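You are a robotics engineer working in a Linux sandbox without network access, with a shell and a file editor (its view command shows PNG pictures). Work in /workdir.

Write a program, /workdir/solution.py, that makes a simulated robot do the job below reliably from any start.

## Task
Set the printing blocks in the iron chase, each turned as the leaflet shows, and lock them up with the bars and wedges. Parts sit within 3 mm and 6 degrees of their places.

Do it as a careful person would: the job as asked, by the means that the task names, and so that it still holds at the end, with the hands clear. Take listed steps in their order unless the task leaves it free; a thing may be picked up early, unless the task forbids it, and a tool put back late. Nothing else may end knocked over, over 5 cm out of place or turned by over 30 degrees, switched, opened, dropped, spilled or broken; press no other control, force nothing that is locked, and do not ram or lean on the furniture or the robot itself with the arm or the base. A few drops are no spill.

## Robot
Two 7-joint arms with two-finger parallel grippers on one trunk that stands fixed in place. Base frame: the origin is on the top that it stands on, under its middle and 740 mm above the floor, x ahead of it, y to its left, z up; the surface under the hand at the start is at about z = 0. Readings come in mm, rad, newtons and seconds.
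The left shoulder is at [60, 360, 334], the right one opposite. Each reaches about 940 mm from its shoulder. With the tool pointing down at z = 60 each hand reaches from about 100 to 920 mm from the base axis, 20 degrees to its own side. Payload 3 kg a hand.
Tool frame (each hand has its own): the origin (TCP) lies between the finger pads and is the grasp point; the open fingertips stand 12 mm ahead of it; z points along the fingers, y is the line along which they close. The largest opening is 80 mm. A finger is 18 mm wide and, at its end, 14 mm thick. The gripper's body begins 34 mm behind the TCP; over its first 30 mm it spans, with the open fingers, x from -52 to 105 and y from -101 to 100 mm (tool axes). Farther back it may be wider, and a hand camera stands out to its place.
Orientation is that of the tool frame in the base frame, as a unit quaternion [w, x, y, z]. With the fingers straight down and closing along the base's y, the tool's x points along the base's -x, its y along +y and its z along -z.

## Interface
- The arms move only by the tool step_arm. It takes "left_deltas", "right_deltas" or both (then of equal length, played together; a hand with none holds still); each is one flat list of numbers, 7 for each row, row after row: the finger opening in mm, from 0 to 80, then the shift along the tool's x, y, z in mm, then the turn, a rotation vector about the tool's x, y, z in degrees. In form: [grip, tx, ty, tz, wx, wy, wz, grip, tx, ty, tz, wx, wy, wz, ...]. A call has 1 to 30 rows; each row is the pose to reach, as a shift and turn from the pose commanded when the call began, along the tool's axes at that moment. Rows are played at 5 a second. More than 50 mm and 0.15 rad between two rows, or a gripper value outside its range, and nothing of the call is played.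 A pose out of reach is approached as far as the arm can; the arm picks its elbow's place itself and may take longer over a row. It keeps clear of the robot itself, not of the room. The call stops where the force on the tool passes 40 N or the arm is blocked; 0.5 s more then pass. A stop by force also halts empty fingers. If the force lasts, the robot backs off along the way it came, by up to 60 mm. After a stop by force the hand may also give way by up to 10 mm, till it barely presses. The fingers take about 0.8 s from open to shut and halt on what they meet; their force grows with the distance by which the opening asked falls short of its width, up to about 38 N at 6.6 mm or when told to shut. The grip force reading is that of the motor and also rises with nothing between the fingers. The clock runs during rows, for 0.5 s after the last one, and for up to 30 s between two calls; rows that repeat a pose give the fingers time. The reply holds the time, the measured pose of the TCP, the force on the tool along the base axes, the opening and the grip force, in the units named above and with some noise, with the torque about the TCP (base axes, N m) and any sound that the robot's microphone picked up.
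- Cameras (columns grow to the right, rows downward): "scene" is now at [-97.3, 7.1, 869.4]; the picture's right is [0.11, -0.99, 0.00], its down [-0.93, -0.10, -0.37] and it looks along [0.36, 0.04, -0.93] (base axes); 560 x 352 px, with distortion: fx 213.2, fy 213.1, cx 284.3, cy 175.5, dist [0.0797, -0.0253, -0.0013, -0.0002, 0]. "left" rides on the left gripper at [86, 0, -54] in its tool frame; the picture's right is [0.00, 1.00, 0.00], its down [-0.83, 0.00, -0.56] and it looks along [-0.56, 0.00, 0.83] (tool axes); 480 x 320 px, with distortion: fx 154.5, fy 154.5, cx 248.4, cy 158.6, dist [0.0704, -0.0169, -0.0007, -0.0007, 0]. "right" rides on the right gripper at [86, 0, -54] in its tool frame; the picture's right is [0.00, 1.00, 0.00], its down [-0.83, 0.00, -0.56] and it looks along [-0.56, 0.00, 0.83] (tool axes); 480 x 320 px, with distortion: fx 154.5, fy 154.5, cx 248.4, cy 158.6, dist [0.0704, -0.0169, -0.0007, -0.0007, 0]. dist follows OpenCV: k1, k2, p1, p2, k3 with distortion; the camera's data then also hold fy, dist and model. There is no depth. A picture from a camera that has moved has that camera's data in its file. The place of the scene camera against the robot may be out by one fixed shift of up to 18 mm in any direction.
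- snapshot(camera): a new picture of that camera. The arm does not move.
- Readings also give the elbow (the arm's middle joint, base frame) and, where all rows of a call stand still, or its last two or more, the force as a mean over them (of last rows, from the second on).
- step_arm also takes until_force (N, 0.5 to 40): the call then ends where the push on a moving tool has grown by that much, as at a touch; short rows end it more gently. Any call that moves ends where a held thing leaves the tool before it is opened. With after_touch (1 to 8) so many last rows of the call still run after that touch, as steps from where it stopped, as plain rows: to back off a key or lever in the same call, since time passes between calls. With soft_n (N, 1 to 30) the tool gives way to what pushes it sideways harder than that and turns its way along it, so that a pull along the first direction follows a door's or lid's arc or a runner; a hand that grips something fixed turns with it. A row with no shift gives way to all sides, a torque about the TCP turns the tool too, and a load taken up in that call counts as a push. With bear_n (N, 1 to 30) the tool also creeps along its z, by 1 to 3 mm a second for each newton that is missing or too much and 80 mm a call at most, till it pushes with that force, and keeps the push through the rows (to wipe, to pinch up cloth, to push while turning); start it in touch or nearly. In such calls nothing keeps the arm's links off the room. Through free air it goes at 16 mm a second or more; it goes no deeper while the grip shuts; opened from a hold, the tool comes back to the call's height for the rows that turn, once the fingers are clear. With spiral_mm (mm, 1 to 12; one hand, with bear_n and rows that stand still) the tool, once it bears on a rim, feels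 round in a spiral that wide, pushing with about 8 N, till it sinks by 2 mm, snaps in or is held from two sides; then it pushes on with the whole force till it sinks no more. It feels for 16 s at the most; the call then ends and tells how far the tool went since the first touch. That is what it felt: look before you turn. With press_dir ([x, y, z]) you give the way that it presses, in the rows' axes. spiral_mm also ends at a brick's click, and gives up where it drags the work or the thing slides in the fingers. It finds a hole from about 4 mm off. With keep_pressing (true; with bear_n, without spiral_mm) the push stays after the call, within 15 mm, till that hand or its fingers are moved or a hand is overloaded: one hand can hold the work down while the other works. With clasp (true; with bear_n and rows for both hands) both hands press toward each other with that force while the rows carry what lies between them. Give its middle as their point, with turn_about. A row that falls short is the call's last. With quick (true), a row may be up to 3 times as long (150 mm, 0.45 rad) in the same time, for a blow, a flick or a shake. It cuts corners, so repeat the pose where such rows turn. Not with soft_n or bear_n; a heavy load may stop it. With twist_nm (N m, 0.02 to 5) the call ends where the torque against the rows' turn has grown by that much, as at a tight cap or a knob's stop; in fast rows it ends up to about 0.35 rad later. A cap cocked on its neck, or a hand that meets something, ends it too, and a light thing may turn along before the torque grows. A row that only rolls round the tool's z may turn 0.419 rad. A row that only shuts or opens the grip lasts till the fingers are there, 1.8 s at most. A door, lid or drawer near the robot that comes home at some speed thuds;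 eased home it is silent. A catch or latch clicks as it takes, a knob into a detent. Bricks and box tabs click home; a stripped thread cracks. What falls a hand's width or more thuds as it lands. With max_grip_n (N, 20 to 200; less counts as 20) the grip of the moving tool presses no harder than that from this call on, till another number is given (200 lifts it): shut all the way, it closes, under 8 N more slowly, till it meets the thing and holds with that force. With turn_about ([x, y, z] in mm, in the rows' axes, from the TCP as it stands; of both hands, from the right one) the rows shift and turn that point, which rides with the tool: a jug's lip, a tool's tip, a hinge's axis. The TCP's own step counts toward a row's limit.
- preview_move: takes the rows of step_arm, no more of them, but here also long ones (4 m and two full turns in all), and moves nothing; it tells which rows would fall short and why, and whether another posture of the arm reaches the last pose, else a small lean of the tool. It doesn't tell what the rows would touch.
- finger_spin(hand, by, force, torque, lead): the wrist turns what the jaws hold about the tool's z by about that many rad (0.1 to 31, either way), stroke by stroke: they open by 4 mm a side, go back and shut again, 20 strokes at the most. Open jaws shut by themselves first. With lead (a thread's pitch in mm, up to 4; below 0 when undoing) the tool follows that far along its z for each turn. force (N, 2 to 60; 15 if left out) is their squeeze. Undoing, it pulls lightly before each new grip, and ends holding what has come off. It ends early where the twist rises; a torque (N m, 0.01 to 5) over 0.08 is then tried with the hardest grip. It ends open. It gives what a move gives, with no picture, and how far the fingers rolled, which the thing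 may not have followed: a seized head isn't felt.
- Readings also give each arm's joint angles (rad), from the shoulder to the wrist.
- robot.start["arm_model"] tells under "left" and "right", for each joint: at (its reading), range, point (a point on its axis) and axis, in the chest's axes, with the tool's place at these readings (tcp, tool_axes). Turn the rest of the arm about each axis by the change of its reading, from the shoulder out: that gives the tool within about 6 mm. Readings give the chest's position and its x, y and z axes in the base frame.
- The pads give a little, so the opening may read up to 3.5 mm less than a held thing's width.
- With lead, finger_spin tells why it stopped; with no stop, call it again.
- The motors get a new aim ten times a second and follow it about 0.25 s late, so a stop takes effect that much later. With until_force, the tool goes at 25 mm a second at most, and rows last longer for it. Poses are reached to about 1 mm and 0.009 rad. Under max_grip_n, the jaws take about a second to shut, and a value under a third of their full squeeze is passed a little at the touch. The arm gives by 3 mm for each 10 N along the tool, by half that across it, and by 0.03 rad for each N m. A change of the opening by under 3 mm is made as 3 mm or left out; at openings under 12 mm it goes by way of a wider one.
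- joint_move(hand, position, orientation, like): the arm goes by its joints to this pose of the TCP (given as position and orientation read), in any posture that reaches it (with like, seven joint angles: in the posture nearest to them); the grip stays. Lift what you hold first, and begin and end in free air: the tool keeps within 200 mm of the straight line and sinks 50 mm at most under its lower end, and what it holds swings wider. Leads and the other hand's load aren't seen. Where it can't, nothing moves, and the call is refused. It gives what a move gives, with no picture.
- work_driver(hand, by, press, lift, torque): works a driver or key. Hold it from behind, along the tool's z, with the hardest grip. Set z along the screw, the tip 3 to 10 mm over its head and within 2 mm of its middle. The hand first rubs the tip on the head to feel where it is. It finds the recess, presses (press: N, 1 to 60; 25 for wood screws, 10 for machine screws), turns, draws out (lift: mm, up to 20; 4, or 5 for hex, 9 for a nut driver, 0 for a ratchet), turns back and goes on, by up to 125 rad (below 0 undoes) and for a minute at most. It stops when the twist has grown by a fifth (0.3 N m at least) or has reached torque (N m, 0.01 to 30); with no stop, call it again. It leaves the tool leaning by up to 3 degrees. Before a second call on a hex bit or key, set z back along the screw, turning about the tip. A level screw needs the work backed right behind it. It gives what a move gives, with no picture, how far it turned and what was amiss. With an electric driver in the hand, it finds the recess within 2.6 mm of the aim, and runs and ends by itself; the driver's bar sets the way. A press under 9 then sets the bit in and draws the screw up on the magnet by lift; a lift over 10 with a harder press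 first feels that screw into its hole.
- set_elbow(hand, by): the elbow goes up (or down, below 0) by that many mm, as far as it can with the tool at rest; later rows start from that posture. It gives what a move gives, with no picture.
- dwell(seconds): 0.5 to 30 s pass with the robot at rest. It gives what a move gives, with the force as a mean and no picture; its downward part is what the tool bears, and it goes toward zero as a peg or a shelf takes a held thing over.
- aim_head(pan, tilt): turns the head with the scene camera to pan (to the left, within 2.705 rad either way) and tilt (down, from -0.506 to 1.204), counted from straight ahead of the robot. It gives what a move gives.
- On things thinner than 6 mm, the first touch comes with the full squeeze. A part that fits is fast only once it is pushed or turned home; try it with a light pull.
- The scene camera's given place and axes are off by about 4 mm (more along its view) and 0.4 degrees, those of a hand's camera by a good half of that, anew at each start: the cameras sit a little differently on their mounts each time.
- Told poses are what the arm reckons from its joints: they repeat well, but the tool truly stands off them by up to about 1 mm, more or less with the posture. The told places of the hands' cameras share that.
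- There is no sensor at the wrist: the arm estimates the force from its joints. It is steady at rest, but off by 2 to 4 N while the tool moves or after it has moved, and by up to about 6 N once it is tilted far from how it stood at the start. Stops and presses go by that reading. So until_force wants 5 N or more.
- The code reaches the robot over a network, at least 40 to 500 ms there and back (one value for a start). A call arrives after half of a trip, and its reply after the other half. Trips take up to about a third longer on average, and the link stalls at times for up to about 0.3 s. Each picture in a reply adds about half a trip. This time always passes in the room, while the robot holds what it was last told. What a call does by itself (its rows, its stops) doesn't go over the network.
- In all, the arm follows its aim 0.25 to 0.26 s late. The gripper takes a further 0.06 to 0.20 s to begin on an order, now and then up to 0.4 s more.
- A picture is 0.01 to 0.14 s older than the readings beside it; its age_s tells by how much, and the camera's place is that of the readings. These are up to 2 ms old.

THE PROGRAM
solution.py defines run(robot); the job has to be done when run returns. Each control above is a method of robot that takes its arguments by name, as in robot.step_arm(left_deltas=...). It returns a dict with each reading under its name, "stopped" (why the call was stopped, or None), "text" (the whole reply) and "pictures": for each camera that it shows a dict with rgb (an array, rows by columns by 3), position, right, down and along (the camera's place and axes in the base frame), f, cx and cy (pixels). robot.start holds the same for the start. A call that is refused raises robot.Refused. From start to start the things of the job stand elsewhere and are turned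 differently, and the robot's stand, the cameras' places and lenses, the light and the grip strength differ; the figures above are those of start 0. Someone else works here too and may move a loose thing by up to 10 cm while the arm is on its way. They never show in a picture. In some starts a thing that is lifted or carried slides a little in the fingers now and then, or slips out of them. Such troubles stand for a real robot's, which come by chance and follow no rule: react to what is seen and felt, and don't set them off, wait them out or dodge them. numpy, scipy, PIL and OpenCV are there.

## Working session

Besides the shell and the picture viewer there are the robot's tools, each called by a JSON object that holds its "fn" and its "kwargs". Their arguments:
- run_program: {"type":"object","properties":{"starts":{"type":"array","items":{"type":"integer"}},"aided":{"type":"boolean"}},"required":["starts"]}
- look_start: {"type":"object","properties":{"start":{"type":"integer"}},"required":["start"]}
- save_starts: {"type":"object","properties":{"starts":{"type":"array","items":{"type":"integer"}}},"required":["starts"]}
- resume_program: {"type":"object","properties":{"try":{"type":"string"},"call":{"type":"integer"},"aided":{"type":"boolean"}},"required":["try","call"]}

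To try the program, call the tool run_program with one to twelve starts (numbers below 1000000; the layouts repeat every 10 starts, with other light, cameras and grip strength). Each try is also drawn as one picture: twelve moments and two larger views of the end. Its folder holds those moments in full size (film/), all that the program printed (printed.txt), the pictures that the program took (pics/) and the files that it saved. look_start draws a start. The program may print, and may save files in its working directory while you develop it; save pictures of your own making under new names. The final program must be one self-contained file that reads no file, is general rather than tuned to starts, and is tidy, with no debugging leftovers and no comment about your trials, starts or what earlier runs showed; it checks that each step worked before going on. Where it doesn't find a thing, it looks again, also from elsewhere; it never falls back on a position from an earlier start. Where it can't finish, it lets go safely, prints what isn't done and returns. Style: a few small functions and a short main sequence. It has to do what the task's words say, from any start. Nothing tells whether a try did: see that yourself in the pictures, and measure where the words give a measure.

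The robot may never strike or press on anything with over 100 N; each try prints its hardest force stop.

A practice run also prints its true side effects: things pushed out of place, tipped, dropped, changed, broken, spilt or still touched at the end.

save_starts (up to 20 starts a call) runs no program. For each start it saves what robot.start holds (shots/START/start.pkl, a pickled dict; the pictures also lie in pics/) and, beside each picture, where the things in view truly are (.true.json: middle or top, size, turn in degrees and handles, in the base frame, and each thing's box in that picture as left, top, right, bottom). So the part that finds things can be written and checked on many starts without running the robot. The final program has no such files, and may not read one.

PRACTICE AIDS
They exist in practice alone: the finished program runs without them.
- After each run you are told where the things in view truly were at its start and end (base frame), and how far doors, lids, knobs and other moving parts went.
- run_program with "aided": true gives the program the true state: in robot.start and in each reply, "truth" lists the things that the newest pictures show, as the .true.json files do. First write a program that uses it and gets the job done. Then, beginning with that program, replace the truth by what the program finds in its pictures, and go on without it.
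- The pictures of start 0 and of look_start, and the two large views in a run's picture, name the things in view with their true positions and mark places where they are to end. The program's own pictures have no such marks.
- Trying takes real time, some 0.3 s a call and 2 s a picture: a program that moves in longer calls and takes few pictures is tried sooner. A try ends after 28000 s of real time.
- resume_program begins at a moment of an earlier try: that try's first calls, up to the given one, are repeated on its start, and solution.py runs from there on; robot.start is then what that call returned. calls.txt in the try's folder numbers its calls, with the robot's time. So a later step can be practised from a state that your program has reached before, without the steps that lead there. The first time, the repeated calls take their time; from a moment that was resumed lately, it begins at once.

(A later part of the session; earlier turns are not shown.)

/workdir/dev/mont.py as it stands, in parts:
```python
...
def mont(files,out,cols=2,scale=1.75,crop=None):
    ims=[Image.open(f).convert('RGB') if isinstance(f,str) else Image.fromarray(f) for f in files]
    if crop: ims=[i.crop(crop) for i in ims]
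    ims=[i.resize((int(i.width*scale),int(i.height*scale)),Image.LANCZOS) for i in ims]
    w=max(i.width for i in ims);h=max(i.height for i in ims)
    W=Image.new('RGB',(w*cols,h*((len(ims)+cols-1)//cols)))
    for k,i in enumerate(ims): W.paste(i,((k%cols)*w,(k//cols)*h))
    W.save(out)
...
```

View /workdir/v/a.png

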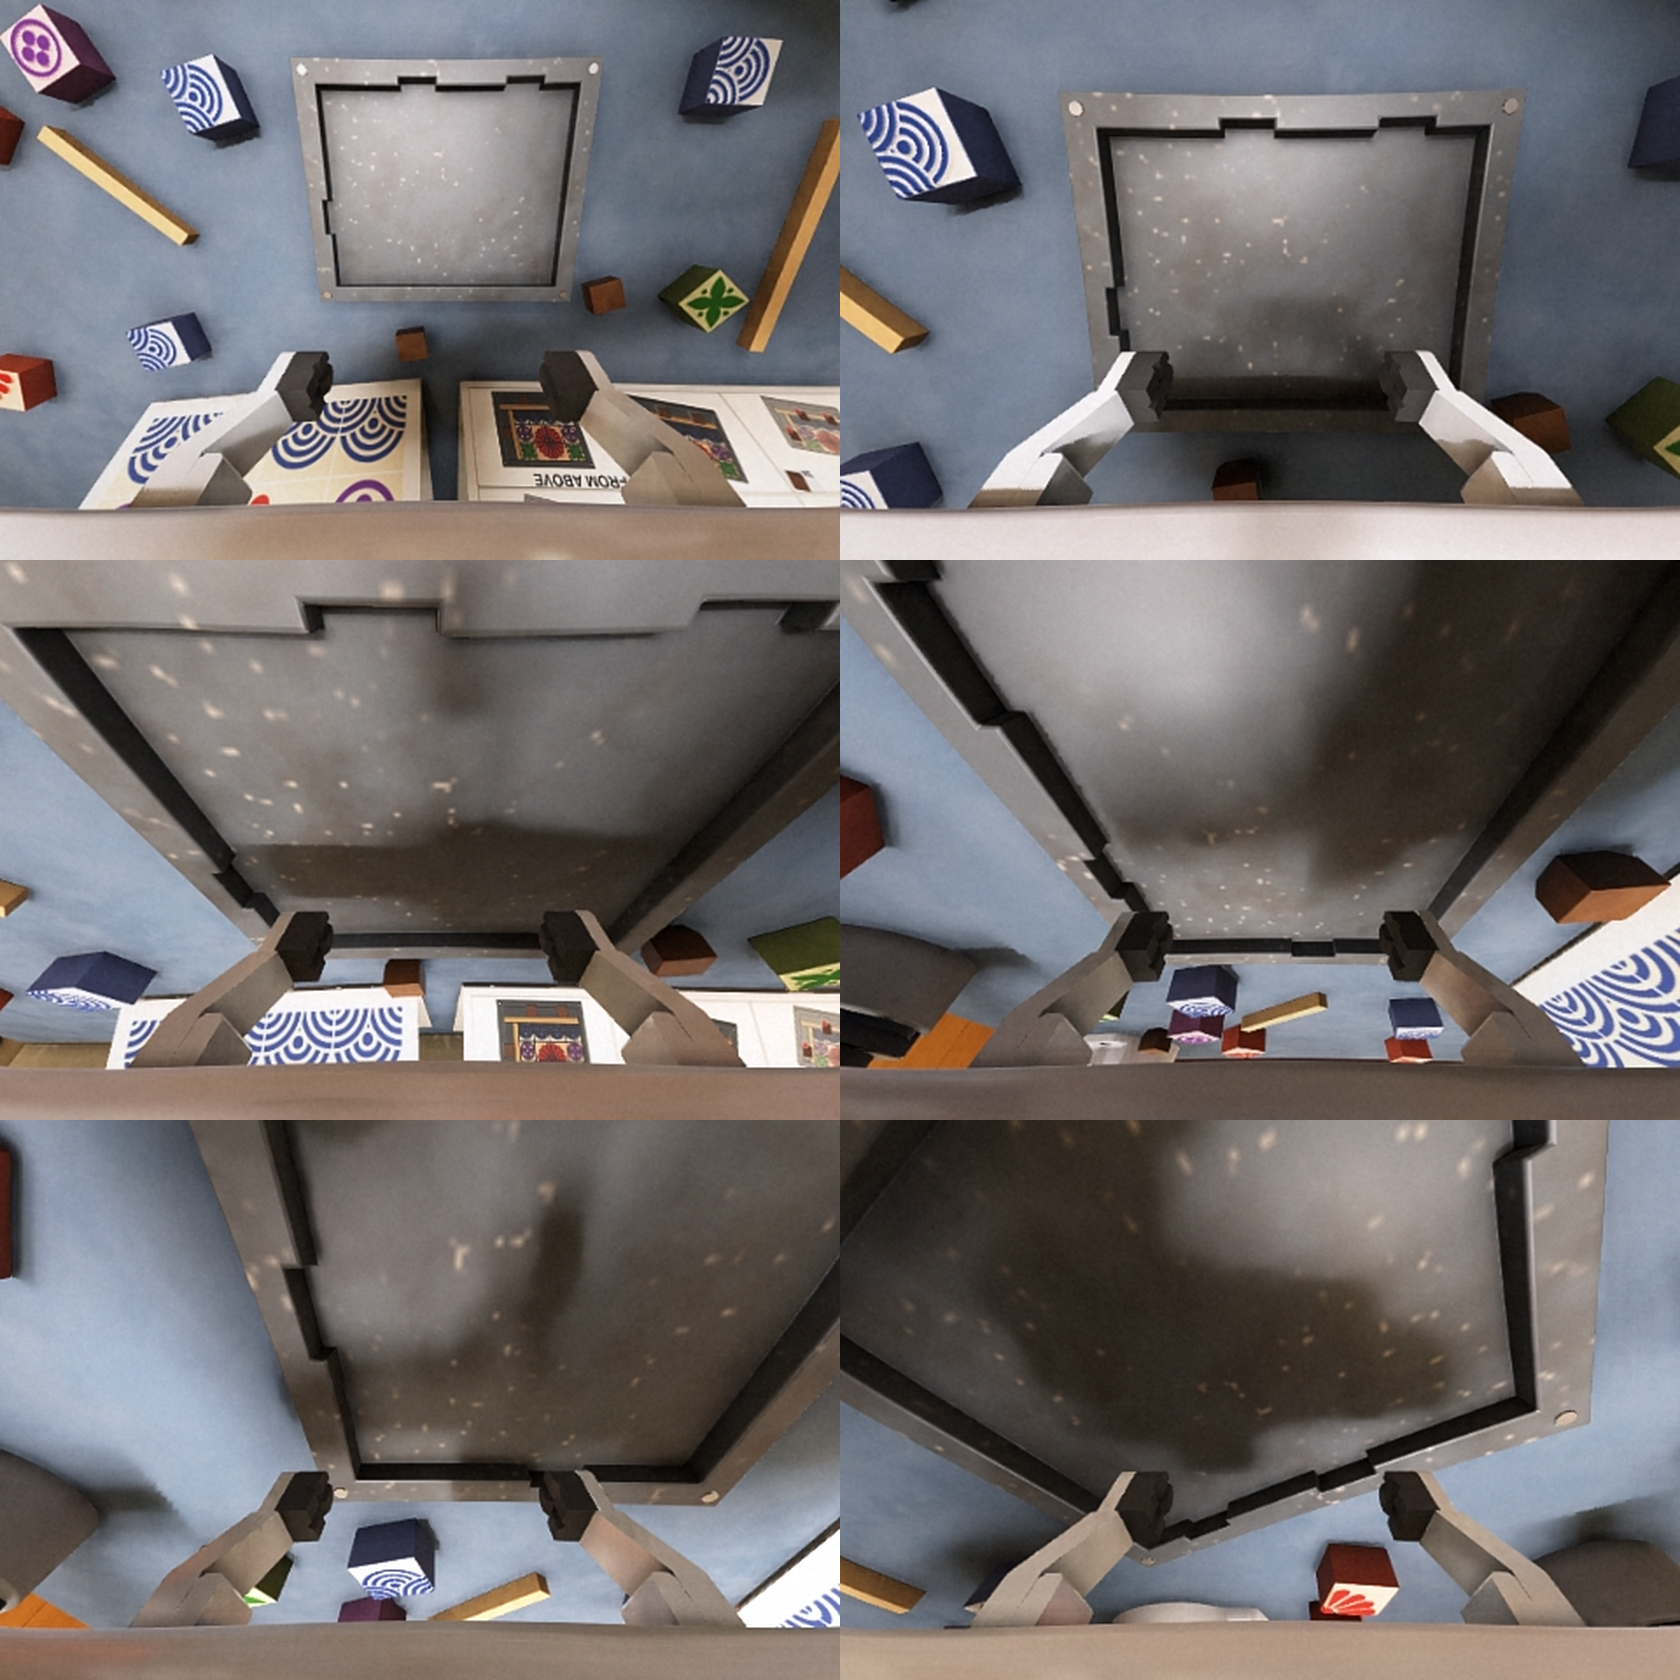

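View /workdir/v/b.png

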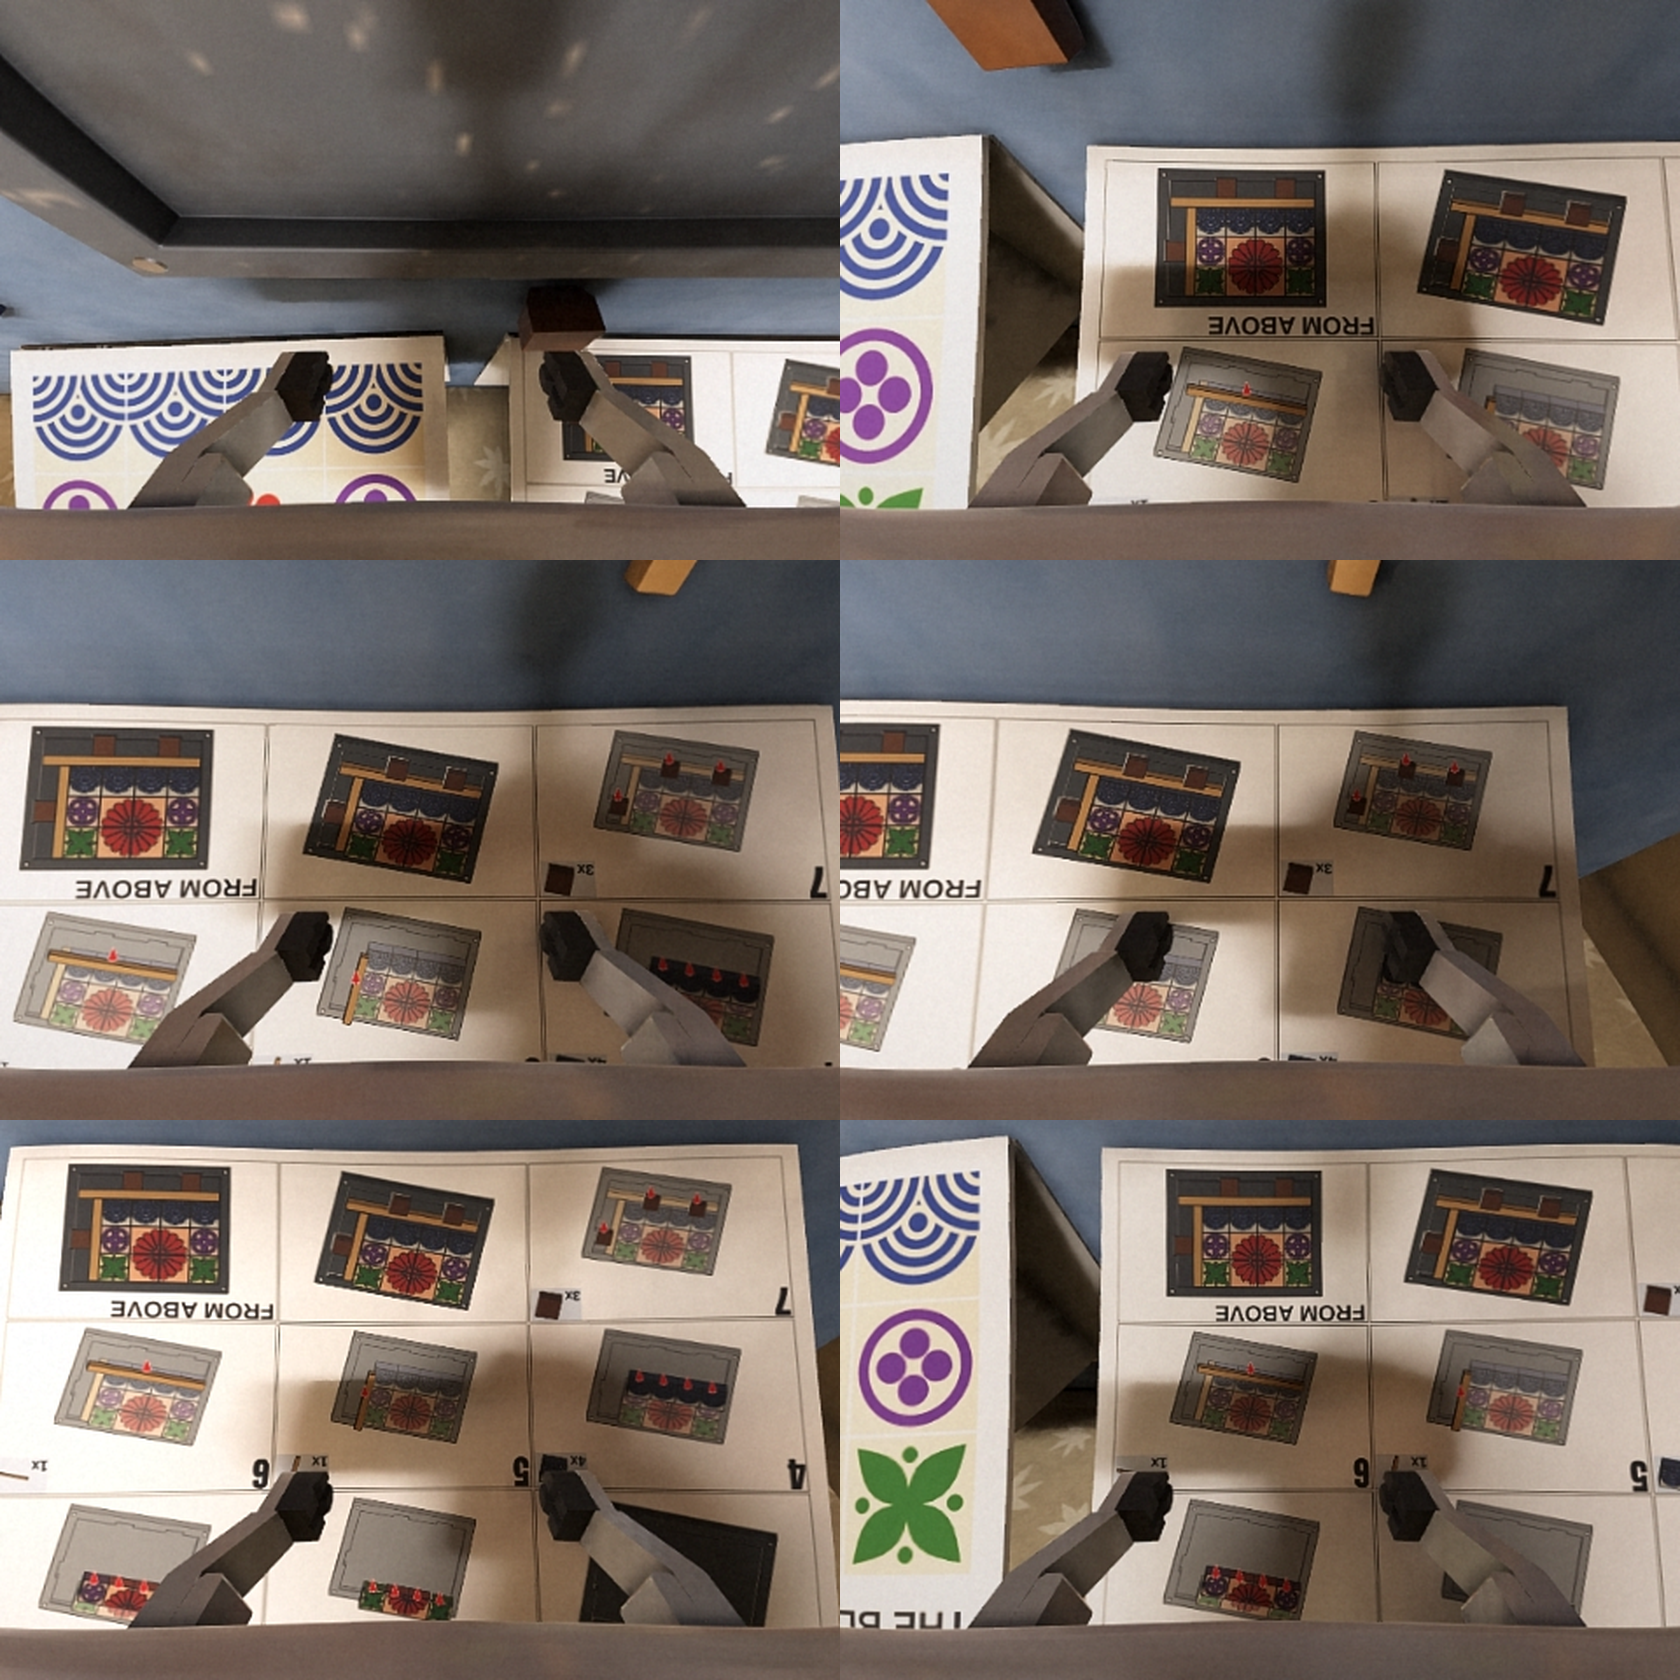

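```bash
cd /workdir; cat > dev/cam.py <<'EOF'
import numpy as np, cv2, pickle, json
from PIL import Image
def load(f):
    if f.endswith('.pkl'):
        return list(pickle.load(open(f,'rb'))['pictures'].values())[0]
    p=json.load(open(f[:-4]+'.json')); p['rgb']=np.array(Image.open(f).convert('RGB'))
    for k in ('position','right','down','along','dist'): p[k]=np.array(p[k],float)
    return p
def proj(p,P):
    d=np.asarray(P,float)-p['position']
    z=d@p['along']; x=d@p['right']/z; y=d@p['down']/z
    k1,k2,p1,p2,k3=p['dist']; r2=x*x+y*y; s=1+k1*r2+k2*r2*r2+k3*r2**3
    u=p['f']*(x*s+2*p1*x*y+p2*(r2+2*x*x))+p['cx']; v=p['fy']*(y*s+p1*(r2+2*y*y)+2*p2*x*y)+p['cy']
    bad=(z<1)|(r2>3.6)
    return np.stack([np.where(bad,-99,u),np.where(bad,-99,v)],-1)
def ray(p,uv):
    K=np.array([[p['f'],0,p['cx']],[0,p['fy'],p['cy']],[0,0,1]])
    n=cv2.undistortPointsIter(np.array(uv,float).reshape(-1,1,2),K,np.array(p['dist']),None,None,(3,50,1e-9)).reshape(-1,2)
    return n[:,:1]*p['right']+n[:,1:]*p['down']+p['along']
def hit(p,uv,z):
    r=ray(p,uv); return p['position']+r*((z-p['position'][2])/r[:,2:])
def sample(p,P):
    uv=proj(p,P).astype(np.float32)
    return cv2.remap(p['rgb'],uv[...,0],uv[...,1],cv2.INTER_CUBIC)
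def top(p,x0,x1,y0,y1,z,res=.5):
    X,Y=np.meshgrid(np.arange(x1,x0,-res),np.arange(y1,y0,-res),indexing='ij')
    return sample(p,np.stack([X,Y,np.full_like(X,z)],-1))
EOF
cat > dev/t1.py <<'EOF'
import sys; sys.path.insert(0,'dev')
from cam import *; from mont import mont
ps=[load(f'runs/003_start0/snap_{n}.pkl') for n in ['chase_hi','chase_lo','chase_far','chase_right','chase_right2','chase_near','wedge']]
# height of rim by photo-consistency of speckles
for name,box in [('floor',(240,350,50,200)),('nearrim',(182,196,20,230)),('rightrim',(200,370,-3,8))]:
  for z in np.arange(0,20,1.):
    im=[top(p,*box,z).astype(np.float32).mean(2) for p in ps[:5]]
    hp=[cv2.GaussianBlur(i,(0,0),2)-cv2.GaussianBlur(i,(0,0),6) for i in im]
    print(name,z,[round(float(np.corrcoef(hp[a].ravel(),hp[b].ravel())[0,1]),2) for a,b in [(0,1),(1,2),(1,3),(2,3),(2,4),(3,4)]])
EOF
python3 dev/t1.py
```

```text
floor 0.0 [0.73, -0.07, -0.06, -0.12, 0.13, -0.02]
floor 1.0 [0.75, -0.01, 0.03, -0.08, 0.2, 0.02]
floor 2.0 [0.76, 0.14, 0.24, 0.14, 0.25, 0.09]
floor 3.0 [0.76, 0.35, 0.47, 0.52, 0.28, 0.19]
floor 4.0 [0.76, 0.56, 0.56, 0.72, 0.26, 0.28]
floor 5.0 [0.73, 0.66, 0.41, 0.5, 0.21, 0.3]
floor 6.0 [0.7, 0.62, 0.16, 0.11, 0.14, 0.25]
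floor 7.0 [0.66, 0.45, -0.02, -0.08, 0.07, 0.14]
floor 8.0 [0.6, 0.24, -0.07, -0.07, 0.02, 0.05]
floor 9.0 [0.54, 0.08, -0.06, -0.02, -0.01, -0.01]
floor 10.0 [0.48, -0.0, -0.03, 0.01, -0.03, -0.03]
floor 11.0 [0.41, -0.02, 0.01, 0.01, -0.03, -0.03]
floor 12.0 [0.34, -0.01, 0.04, -0.0, -0.02, -0.02]
floor 13.0 [0.27, -0.01, 0.04, -0.02, -0.01, -0.0]
floor 14.0 [0.21, -0.03, 0.02, -0.01, 0.0, 0.0]
floor 15.0 [0.15, -0.04, 0.03, 0.01, 0.01, 0.03]
floor 16.0 [0.1, -0.03, 0.05, 0.02, 0.01, 0.05]
floor 17.0 [0.06, -0.03, 0.04, 0.01, 0.0, 0.05]
floor 18.0 [0.03, -0.02, -0.0, -0.02, 0.0, 0.02]
floor 19.0 [0.0, -0.02, -0.01, -0.04, 0.0, -0.01]
nearrim 0.0 [0.81, nan, -0.07, nan, nan, 0.05]
nearrim 1.0 [0.83, nan, 0.04, nan, nan, 0.09]
nearrim 2.0 [0.86, nan, 0.08, nan, nan, 0.11]
nearrim 3.0 [0.89, nan, 0.09, nan, nan, 0.1]
nearrim 4.0 [0.91, nan, 0.08, nan, nan, 0.09]
nearrim 5.0 [0.9, nan, 0.06, nan, nan, 0.08]
nearrim 6.0 [0.72, nan, 0.04, nan, nan, 0.08]
nearrim 7.0 [0.2, nan, 0.03, nan, nan, 0.08]
nearrim 8.0 [0.29, nan, 0.07, nan, nan, 0.09]
nearrim 9.0 [0.72, nan, 0.15, nan, nan, 0.11]
nearrim 10.0 [0.74, nan, 0.2, nan, nan, 0.13]
nearrim 11.0 [0.75, nan, 0.17, nan, nan, 0.14]
nearrim 12.0 [0.76, nan, 0.07, nan, nan, 0.11]
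nearrim 13.0 [0.75, nan, 0.04, nan, nan, 0.08]
nearrim 14.0 [0.72, nan, 0.04, nan, nan, 0.03]
nearrim 15.0 [0.69, nan, 0.03, nan, nan, -0.01]
nearrim 16.0 [0.67, nan, 0.04, nan, nan, -0.04]
nearrim 17.0 [0.65, nan, 0.05, nan, nan, -0.04]
nearrim 18.0 [0.61, nan, 0.07, nan, nan, -0.04]
nearrim 19.0 [0.58, nan, 0.06, nan, nan, -0.04]
rightrim 0.0 [0.07, -0.0, -0.07, 0.01, -0.04, -0.0]
rightrim 1.0 [0.12, -0.03, 0.14, 0.03, -0.06, -0.01]
rightrim 2.0 [0.16, -0.02, 0.27, -0.04, -0.06, -0.02]
rightrim 3.0 [0.21, 0.0, 0.25, -0.07, -0.03, -0.04]
rightrim 4.0 [0.23, 0.03, 0.17, -0.07, -0.01, -0.04]
rightrim 5.0 [0.28, 0.05, -0.02, -0.08, 0.01, 0.01]
rightrim 6.0 [0.39, 0.05, -0.07, -0.04, -0.04, 0.06]
rightrim 7.0 [0.5, 0.03, 0.14, 0.05, 0.24, 0.03]
rightrim 8.0 [0.58, -0.01, 0.39, -0.09, 0.27, -0.01]
rightrim 9.0 [0.59, -0.04, 0.37, -0.11, 0.22, -0.01]
rightrim 10.0 [0.56, -0.01, -0.02, -0.1, 0.21, -0.0]
rightrim 11.0 [0.53, 0.2, -0.06, -0.11, 0.23, -0.02]
rightrim 12.0 [0.48, 0.35, 0.03, -0.04, 0.28, -0.02]
rightrim 13.0 [0.39, 0.1, 0.09, 0.08, 0.07, -0.02]
rightrim 14.0 [0.4, 0.03, 0.1, 0.14, -0.02, -0.04]
rightrim 15.0 [0.4, 0.03, 0.11, 0.12, -0.0, -0.01]
rightrim 16.0 [0.39, 0.07, 0.07, 0.02, 0.01, -0.0]
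rightrim 17.0 [0.36, 0.09, 0.04, -0.0, 0.04, 0.01]
rightrim 18.0 [0.34, 0.1, 0.07, -0.0, 0.15, 0.01]
rightrim 19.0 [0.31, 0.08, 0.1, -0.0, 0.18, 0.01]
numpy/lib/_function_base_impl.py:3065: RuntimeWarning: invalid value encountered in divide
  c /= stddev[:, None]
numpy/lib/_function_base_impl.py:3066: RuntimeWarning: invalid value encountered in divide
  c /= stddev[None, :]
```

```bash
cd /workdir; cat > dev/t1.py <<'EOF'
import sys; sys.path.insert(0,'dev')
from cam import *; from mont import mont
ps=[load(f'runs/003_start0/snap_{n}.pkl') for n in ['chase_hi','chase_lo','chase_far','chase_right','chase_right2','chase_near','wedge']]
def grid(im,x1,y1,res):
    im=im.copy()
    for x in range(0,700,10):
        r=int((x1-x)/res)
        if 0<=r<im.shape[0]:
            cv2.line(im,(0,r),(6 if x%50 else 14,r),(255,255,0)); 
            if x%50==0: cv2.putText(im,str(x),(16,r+4),0,.4,(255,255,0))
    for y in range(-500,700,10):
        c=int((y1-y)/res)
        if 0<=c<im.shape[1]:
            cv2.line(im,(c,0),(c,6 if y%50 else 14),(255,255,0)); 
            if y%50==0: cv2.putText(im,str(y),(c-10,26),0,.4,(255,255,0))
    return im
ims=[grid((255*(top(ps[i],170,420,-20,280,12,.4)/255.)**.7).astype(np.uint8),420,280,.4) for i in (0,1,2,3)]
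mont(ims,'v/a.png',2,1)
EOF
python3 dev/t1.py
```

```text
(no output)
```

View /workdir/v/a.png

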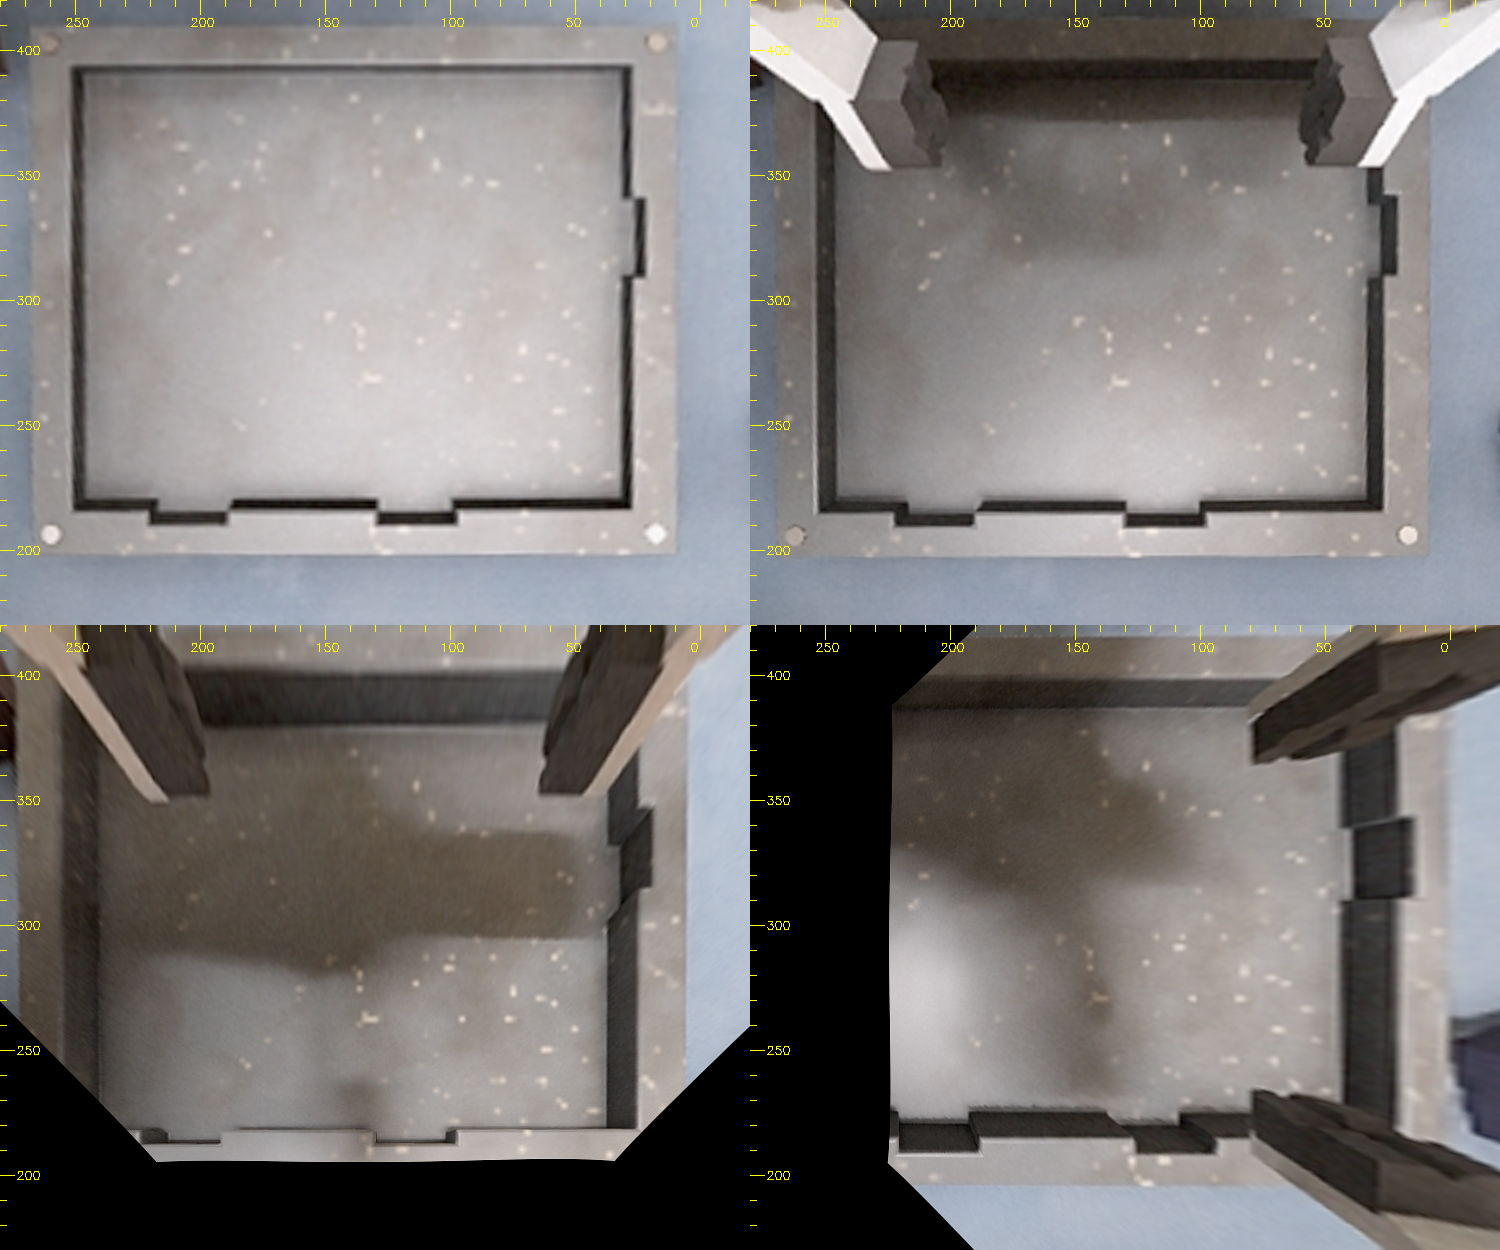

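```bash
cd /workdir; cat > dev/t1.py <<'EOF'
import sys; sys.path.insert(0,'dev')
from cam import *; from mont import mont
ps=[load(f'runs/003_start0/snap_{n}.pkl') for n in ['chase_hi','chase_lo','chase_far','chase_right','chase_right2','chase_near','wedge']]
def edges(p,axis,a0,a1,b0,b1,z):
    A,B=np.meshgrid(np.arange(a0,a1,.1),np.arange(b0,b1,.5),indexing='ij')
    P=np.stack([A,B,A*0+z] if axis==0 else [B,A,A*0+z],-1)
    if (proj(p,P)<0).any(): return None
    im=sample(p,P).astype(np.float32)
    l=im.mean((1,2)); c=(im[...,2]-im[...,0]).mean(1)
    out=[]
    from scipy.ndimage import gaussian_filter1d as gf
    for s,th,nm in((l,6,'L'),(c,4,'C')):
        g=gf(s,4,order=1)*10
        for i in range(1,len(g)-1):
            if abs(g[i])>th and abs(g[i])>=abs(g[i-1]) and abs(g[i])>abs(g[i+1]): out.append(f'{nm}{a0+i*.1:.1f}({g[i]:+.0f})')
    return ' '.join(out)
for z in (16,):
  for nm,a in dict(near=(0,192,230,140,180),nearnotch=(0,192,230,105,122),far=(0,380,420,110,160),left=(1,235,275,240,300),right=(1,0,45,240,290),rnotch=(1,0,45,318,332),along_near=(1,30,250,213,215),along_right=(0,230,390,24,26.5)).items():
    for i,p in enumerate(ps): print(z,nm,i,edges(p,*a,z))
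EOF
python3 dev/t1.py | grep -v None
```

```text
16 near 0 L198.6(-7) L200.2(+39) L214.1(+6) L216.2(-43) L217.7(-64) L222.2(+57) L225.6(+9) C199.7(-9)
16 near 1 L199.4(+37) L216.3(-70) L221.2(+50) L223.3(+21) L225.5(+9) C199.1(-12)
16 near 3 L200.8(-15) L216.6(+6) L218.9(-72) L228.9(+31) C200.9(-13)
16 near 5 L200.9(-14) L216.3(+7) L218.8(-51) C200.9(-9)
16 nearnotch 0 L198.6(-8) L200.2(+38) L209.1(+14) L211.6(-90) L217.0(+67) L220.4(+10) C200.0(-9)
16 nearnotch 1 L199.7(+49) L208.6(+10) L210.6(-99) L216.3(+59) L218.4(+21) L219.8(+13) L222.7(+6) C199.1(-13)
16 nearnotch 3 L200.6(-16) L208.9(+10) L212.6(-72) L224.0(+14) L225.9(+14) L228.7(+19) C200.6(-13)
16 nearnotch 4 L201.3(+11) L212.4(-58) L219.0(+22) L221.1(+20) C200.8(-18)
16 nearnotch 5 L200.9(-19) L210.9(+16) L213.1(-80) L227.0(+47) C201.0(-9)
16 far 0 L390.0(-23) L393.3(+48) L395.5(-16) L408.3(-11) C407.5(+5) C409.2(+5)
16 far 1 L393.9(+10)
16 far 2 L392.7(+21) C411.0(+4)
16 far 3 L383.1(-25) L394.1(+24) L410.3(+27) C410.3(+12)
16 far 6 L381.1(-13) L392.5(+7) L409.8(-9) C410.1(+4)
16 left 0 L244.3(-30) L249.7(+46) L252.3(-9) L265.1(-8) C265.4(+7)
16 left 1 L243.0(-28) L250.7(+52) L252.5(-23) C266.6(+9)
16 left 2 L235.6(-8) L248.9(+9) L266.1(+12) C266.0(+6)
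16 left 5 L249.7(+20) L252.0(-14)
16 right 0 L11.4(+11) L25.8(+7) L28.5(-71) L33.3(+50) C11.0(-9)
16 right 1 L10.4(-6) L11.9(+6) L26.9(+10) L28.9(-70) L35.8(+57) C11.1(-13)
16 right 3 L10.4(+14) L30.3(-33) C9.7(-4) C12.5(-4)
16 right 4 L12.1(-22) L28.0(+15) L29.9(-64) L42.9(+44) C11.4(-11) C12.6(-11)
16 right 5 L10.9(-16) L27.1(+18) L28.7(-80) L35.6(+65) L38.0(+7) C11.1(-28)
16 rnotch 0 L20.6(+8) L23.4(-62) L27.8(+50) C10.8(-9)
16 rnotch 1 L10.6(-13) L21.5(+6) L23.6(-54) L30.5(+39) C11.0(-12)
16 rnotch 2 L11.1(-47) L24.2(-41) L36.7(+16) L41.4(+15) C11.0(-14)
16 rnotch 3 L10.8(-11) L19.7(+9) L24.3(-32) C9.4(-6) C12.3(-6)
16 rnotch 4 L1.0(-11) L2.6(-10) L37.5(+18)
16 along_near 0 L95.3(+10) L97.4(-88) L129.9(+72) L134.9(-8) L188.0(-58) L217.1(-7) L219.4(+57) L222.1(-6)
16 along_near 1 L70.4(+6) L96.2(+13) L98.0(-79) L131.1(+72) L135.4(-11) L186.7(+7) L188.9(-81) L220.6(+83) L222.5(-15)
16 along_near 5 L92.7(-8) L94.4(+15) L98.5(-48) L100.6(+13) L102.0(-7) L103.2(+8) L107.7(-9) L108.9(+9) L110.2(-15) L111.7(+10) L115.0(-6) L118.6(-7) L121.4(-14) L123.0(+7) L129.0(+53) L131.4(+9) L132.7(+12) L134.7(-14) L189.0(-34) L192.0(-14) L193.5(+7) L198.2(-9) L202.0(+6) L203.9(-7) L207.1(-7) L213.8(-11) L215.5(+10) L217.0(-7) L219.8(+49) L222.2(-17)
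16 along_right 0 L233.1(+12) L236.1(-9) L237.6(-10) L293.2(+11) L295.7(-10) L309.0(-61) L340.9(+57) L373.2(+6)
16 along_right 1 L232.5(+18) L234.8(-12) L237.0(-12) L279.5(-7) L292.8(+17) L295.4(-15) L309.0(-49) L340.7(+61) L342.6(-11) L359.4(+43) L374.4(-32) L376.7(-47) L378.9(+64) C296.1(+4)
16 along_right 2 L233.6(+20) L236.6(-20) L278.8(+8) L294.3(+19) L296.7(-24) L310.1(-42) L321.0(-8) L340.7(+39) L344.8(-9) L385.4(-30) C233.1(-8) C297.0(+5) C370.6(-6) C385.2(+5)
16 along_right 3 L234.0(+11) L237.6(-14) L278.5(+6) L294.1(+14) L296.8(-13) L309.8(-32) L311.0(-34) L319.2(+9) L322.0(-9) L341.3(+35) L377.6(+7) L379.9(-58) L387.7(+6)
16 along_right 4 L233.7(+25) L236.4(-22) L269.0(-17) L294.8(+12) L296.6(-12) L310.8(-22) L314.4(+6) L316.1(-24) L320.2(+14) L326.4(-12) L340.0(+59) L349.0(-17) L375.2(+11) L379.7(-8) C233.5(-5) C311.5(+6) C326.4(+6) C340.2(-5) C374.8(-5)
```

```bash
cd /workdir; cat > dev/t2.py <<'EOF'
import sys; sys.path.insert(0,'dev')
from cam import *; from mont import mont
ims=[]
for n in (0,1,4,5):
    p=load(f'runs/003_start0/snap_leaf{n}.pkl')
    S,Y=np.meshgrid(np.arange(92,0,-.12),np.arange(320,195,-.12),indexing='ij')
    P=np.stack([524+S*.342,Y,S*.94],-1)
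    ims.append((255*(sample(p,P)/255.)**.6).astype(np.uint8))
mont(ims[:1]+ims[3:],'v/a.png',1,1)
EOF
python3 dev/t2.py
```

```text
(no output)
```

View /workdir/v/a.png

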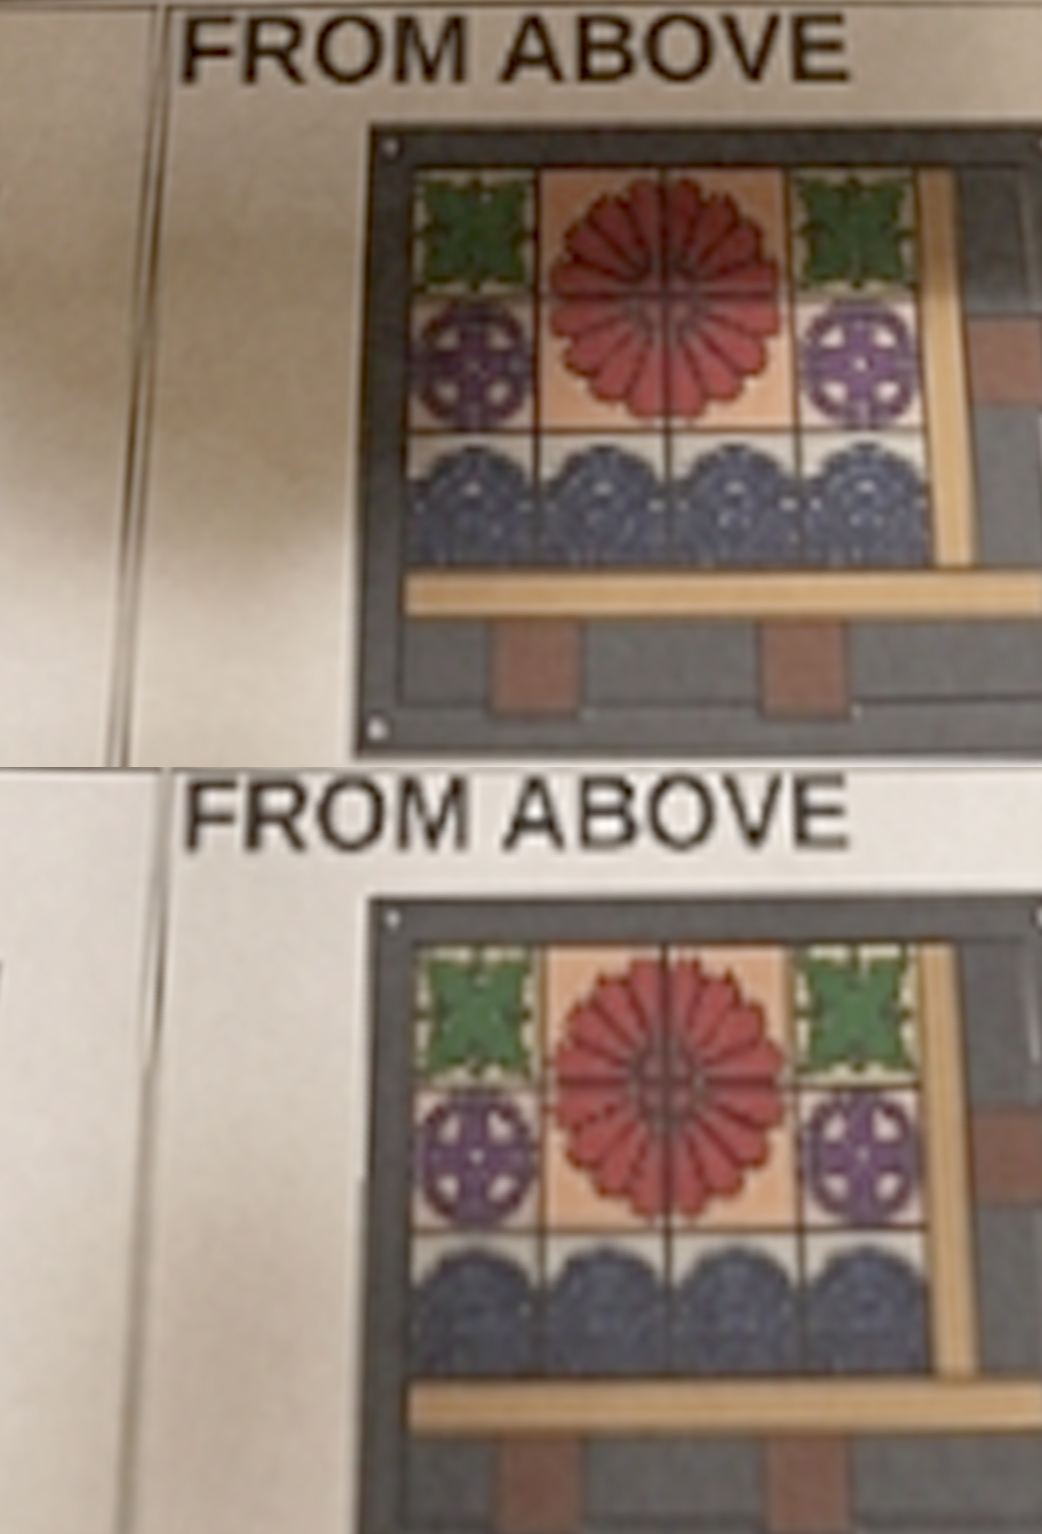

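```bash
cd /workdir; cat > dev/kin.py <<'EOF'
import numpy as np, time, pickle
from scipy.spatial.transform import Rotation as Rot
def rot(q): return Rot.from_quat([q[1],q[2],q[3],q[0]]).as_matrix()
def quat(R):
    x,y,z,w=Rot.from_matrix(R).as_quat(); return [float(w),float(x),float(y),float(z)]
DOWN=np.diag([-1.,1,-1])
def ori(yaw=0,pitch=0,roll=0):
    return Rot.from_euler('ZYX',[yaw,-pitch,roll],degrees=True).as_matrix()@DOWN
CAM=np.array([86,0,-54.])
def pose(p,R):
    T=np.eye(4);T[:3,:3]=R;T[:3,3]=p;return T
class Kin:
    def __init__(s,start,h):
        m=start['arm_model'][h]; c=np.array(start['chest position'])
        s.at=np.array(m['at']); s.lo,s.hi=np.array(m['range']).T
        s.pt=np.array(m['point'])+c; s.ax=np.array(m['axis']); s.ax/=np.linalg.norm(s.ax,axis=1)[:,None]
        s.T0=pose(np.array(m['tcp'])+c,Rot.from_matrix(np.array(m['tool_axes']).T).as_matrix())
        s.K=np.array([np.cross(np.eye(3),a) for a in s.ax])
    def frames(s,q):
        q=np.atleast_2d(q); T=np.tile(np.eye(4),(len(q),1,1)); out=[]
        for j in range(7):
            d=(q[:,j]-s.at[j])[:,None,None]; K=s.K[j]
            M=np.tile(np.eye(4),(len(q),1,1)); M[:,:3,:3]+=np.sin(d)*K+(1-np.cos(d))*(K@K); M[:,:3,3]=s.pt[j]-M[:,:3,:3]@s.pt[j]
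            T=T@M; out.append(T)
        return np.stack(out,1)
    def fk(s,q): return s.frames(q)[:,6]@s.T0
    def ik(s,G,q,n=60,pull=.2):
        q=np.atleast_2d(np.array(q,float)).copy(); q0=q.copy()
        for i in range(n):
            F=s.frames(q); T=F[:,6]@s.T0
            ax=np.einsum('njab,jb->nja',F[:,:,:3,:3],s.ax); pt=np.einsum('njab,jb->nja',F[:,:,:3,:3],s.pt)+F[:,:,:3,3]
            J=np.concatenate([np.cross(ax,T[:,None,:3,3]-pt)/300,ax],2).transpose(0,2,1)
            e=np.concatenate([(G[...,:3,3]-T[:,:3,3])/300,Rot.from_matrix(G[...,:3,:3]@T[:,:3,:3].transpose(0,2,1)).as_rotvec()],1)
            b=(q0-q)*(pull if i<n-15 else 0)*np.array([0,0,1,0,1,0,0])
            d=b+(J.transpose(0,2,1)@np.linalg.solve(J@J.transpose(0,2,1)+1e-3*np.eye(6),(e-(J@b[...,None])[...,0])[...,None]))[...,0]
            q=np.clip(q+d/np.maximum(1,np.abs(d).max(1,keepdims=True)/.4),s.lo+.05,s.hi-.05)
        return q,np.linalg.norm(e,axis=1)*300
EOF
python3 - <<'EOF'
import sys; sys.path.insert(0,'dev')
from kin import *
np.set_printoptions(precision=2,suppress=True,linewidth=150)
S=[pickle.load(open(f'shots/{s}/start.pkl','rb')) for s in range(6)]
for h in ('left','right'):
    k=Kin(S[0],h)
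    for s in S: print(h,k.fk(s['arm_model'][h]['at'])[0,:3,3]-s[h+'_position'],k.fk(s[h+'_joint angles'])[0,:3,3]-s[h+'_position'])
k=Kin(S[0],'left')
rng=np.random.default_rng(0)
for r in (130,160,190,220,250,280):
  for pitch in (0,-20,-40):
    q0=rng.uniform(k.lo,k.hi,(300,7)); q0[:,0]*=.6
    q,e=k.ik(pose([60+r,360,25],ori(0,pitch)),q0,pull=0)
    ok=e<.5; m=np.minimum(q-k.lo,k.hi-q).min(1)
    c=np.where(ok,np.abs(q[:,2])+np.abs(q[:,4]),99); i=c.argmin()
    print(r,pitch,ok.sum(),q[i] if ok.any() else '')
EOF
```

```text
left [0.1 0.  0. ] [0.7  0.73 0.47]
left [ 0.19 -0.03 -0.09] [ 0.09 -0.07  0.28]
left [ 0.16 -0.14  0.05] [ 0.08 -0.67 -0.19]
left [ 0.35 -0.33 -0.1 ] [0.63 0.05 0.2 ]
left [ 0.04  0.01 -0.28] [-0.36 -0.58 -0.66]
left [ 0.15 -0.25  0.09] [0.37 0.26 0.06]
right [ 0.1 -0.2 -0.3] [ 0.23 -0.27 -0.26]
right [-0.03 -0.2  -0.08] [-0.25 -0.91 -0.31]
right [-0.18 -0.25 -0.2 ] [-0.15 -0.67 -0.13]
right [ 0.02 -0.12 -0.4 ] [ 0.46 -0.17  0.5 ]
right [-0.1  -0.08 -0.22] [ 0.38 -0.02  0.48]
right [-0.24 -0.13 -0.13] [ 0.23 -0.2   0.38]
130 0 4 [ 0.42  0.24 -0.14  2.98  2.75  0.09 -2.46]
130 -20 31 [-0.77  0.68  0.96  2.89  1.97 -0.53 -1.76]
130 -40 94 [-1.18  0.38  0.89  2.99 -0.66  0.76  0.46]
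160 0 12 [ 0.56  0.25 -0.19  2.95  2.47  0.07 -2.09]
160 -20 21 [ 0.69  0.65 -0.86  2.75 -2.16 -0.53  2.01]
160 -40 153 [-0.    0.21  0.    2.94 -0.    0.69  0.  ]
190 0 22 [ 0.45  0.26 -0.09  2.9   2.3   0.03 -1.94]
190 -20 107 [-1.58  0.53  1.12  2.98 -1.2   0.67  0.78]
190 -40 150 [-0.01  0.25  0.01  2.85 -0.    0.74  0.  ]
220 0 59 [ 0.4   0.27 -0.03  2.87  2.04  0.01 -1.67]
220 -20 153 [ 0.68  0.19 -0.54  2.99  0.4   0.37 -0.27]
220 -40 155 [-0.02  0.28  0.01  2.77 -0.01  0.79  0.  ]
250 0 98 [-0.39  0.27  0.03  2.87 -1.72  0.01  1.36]
250 -20 168 [ 0.    0.18 -0.    2.91  0.    0.39 -0.  ]
250 -40 151 [-0.02  0.32  0.02  2.67 -0.01  0.84  0.01]
280 0 159 [ 0.08  0.25 -0.25  2.99 -0.63 -0.1   0.46]
280 -20 156 [ 0.02  0.22 -0.02  2.83  0.01  0.44 -0.01]
280 -40 159 [ 0.03  0.36 -0.03  2.58  0.01  0.9  -0.01]
```

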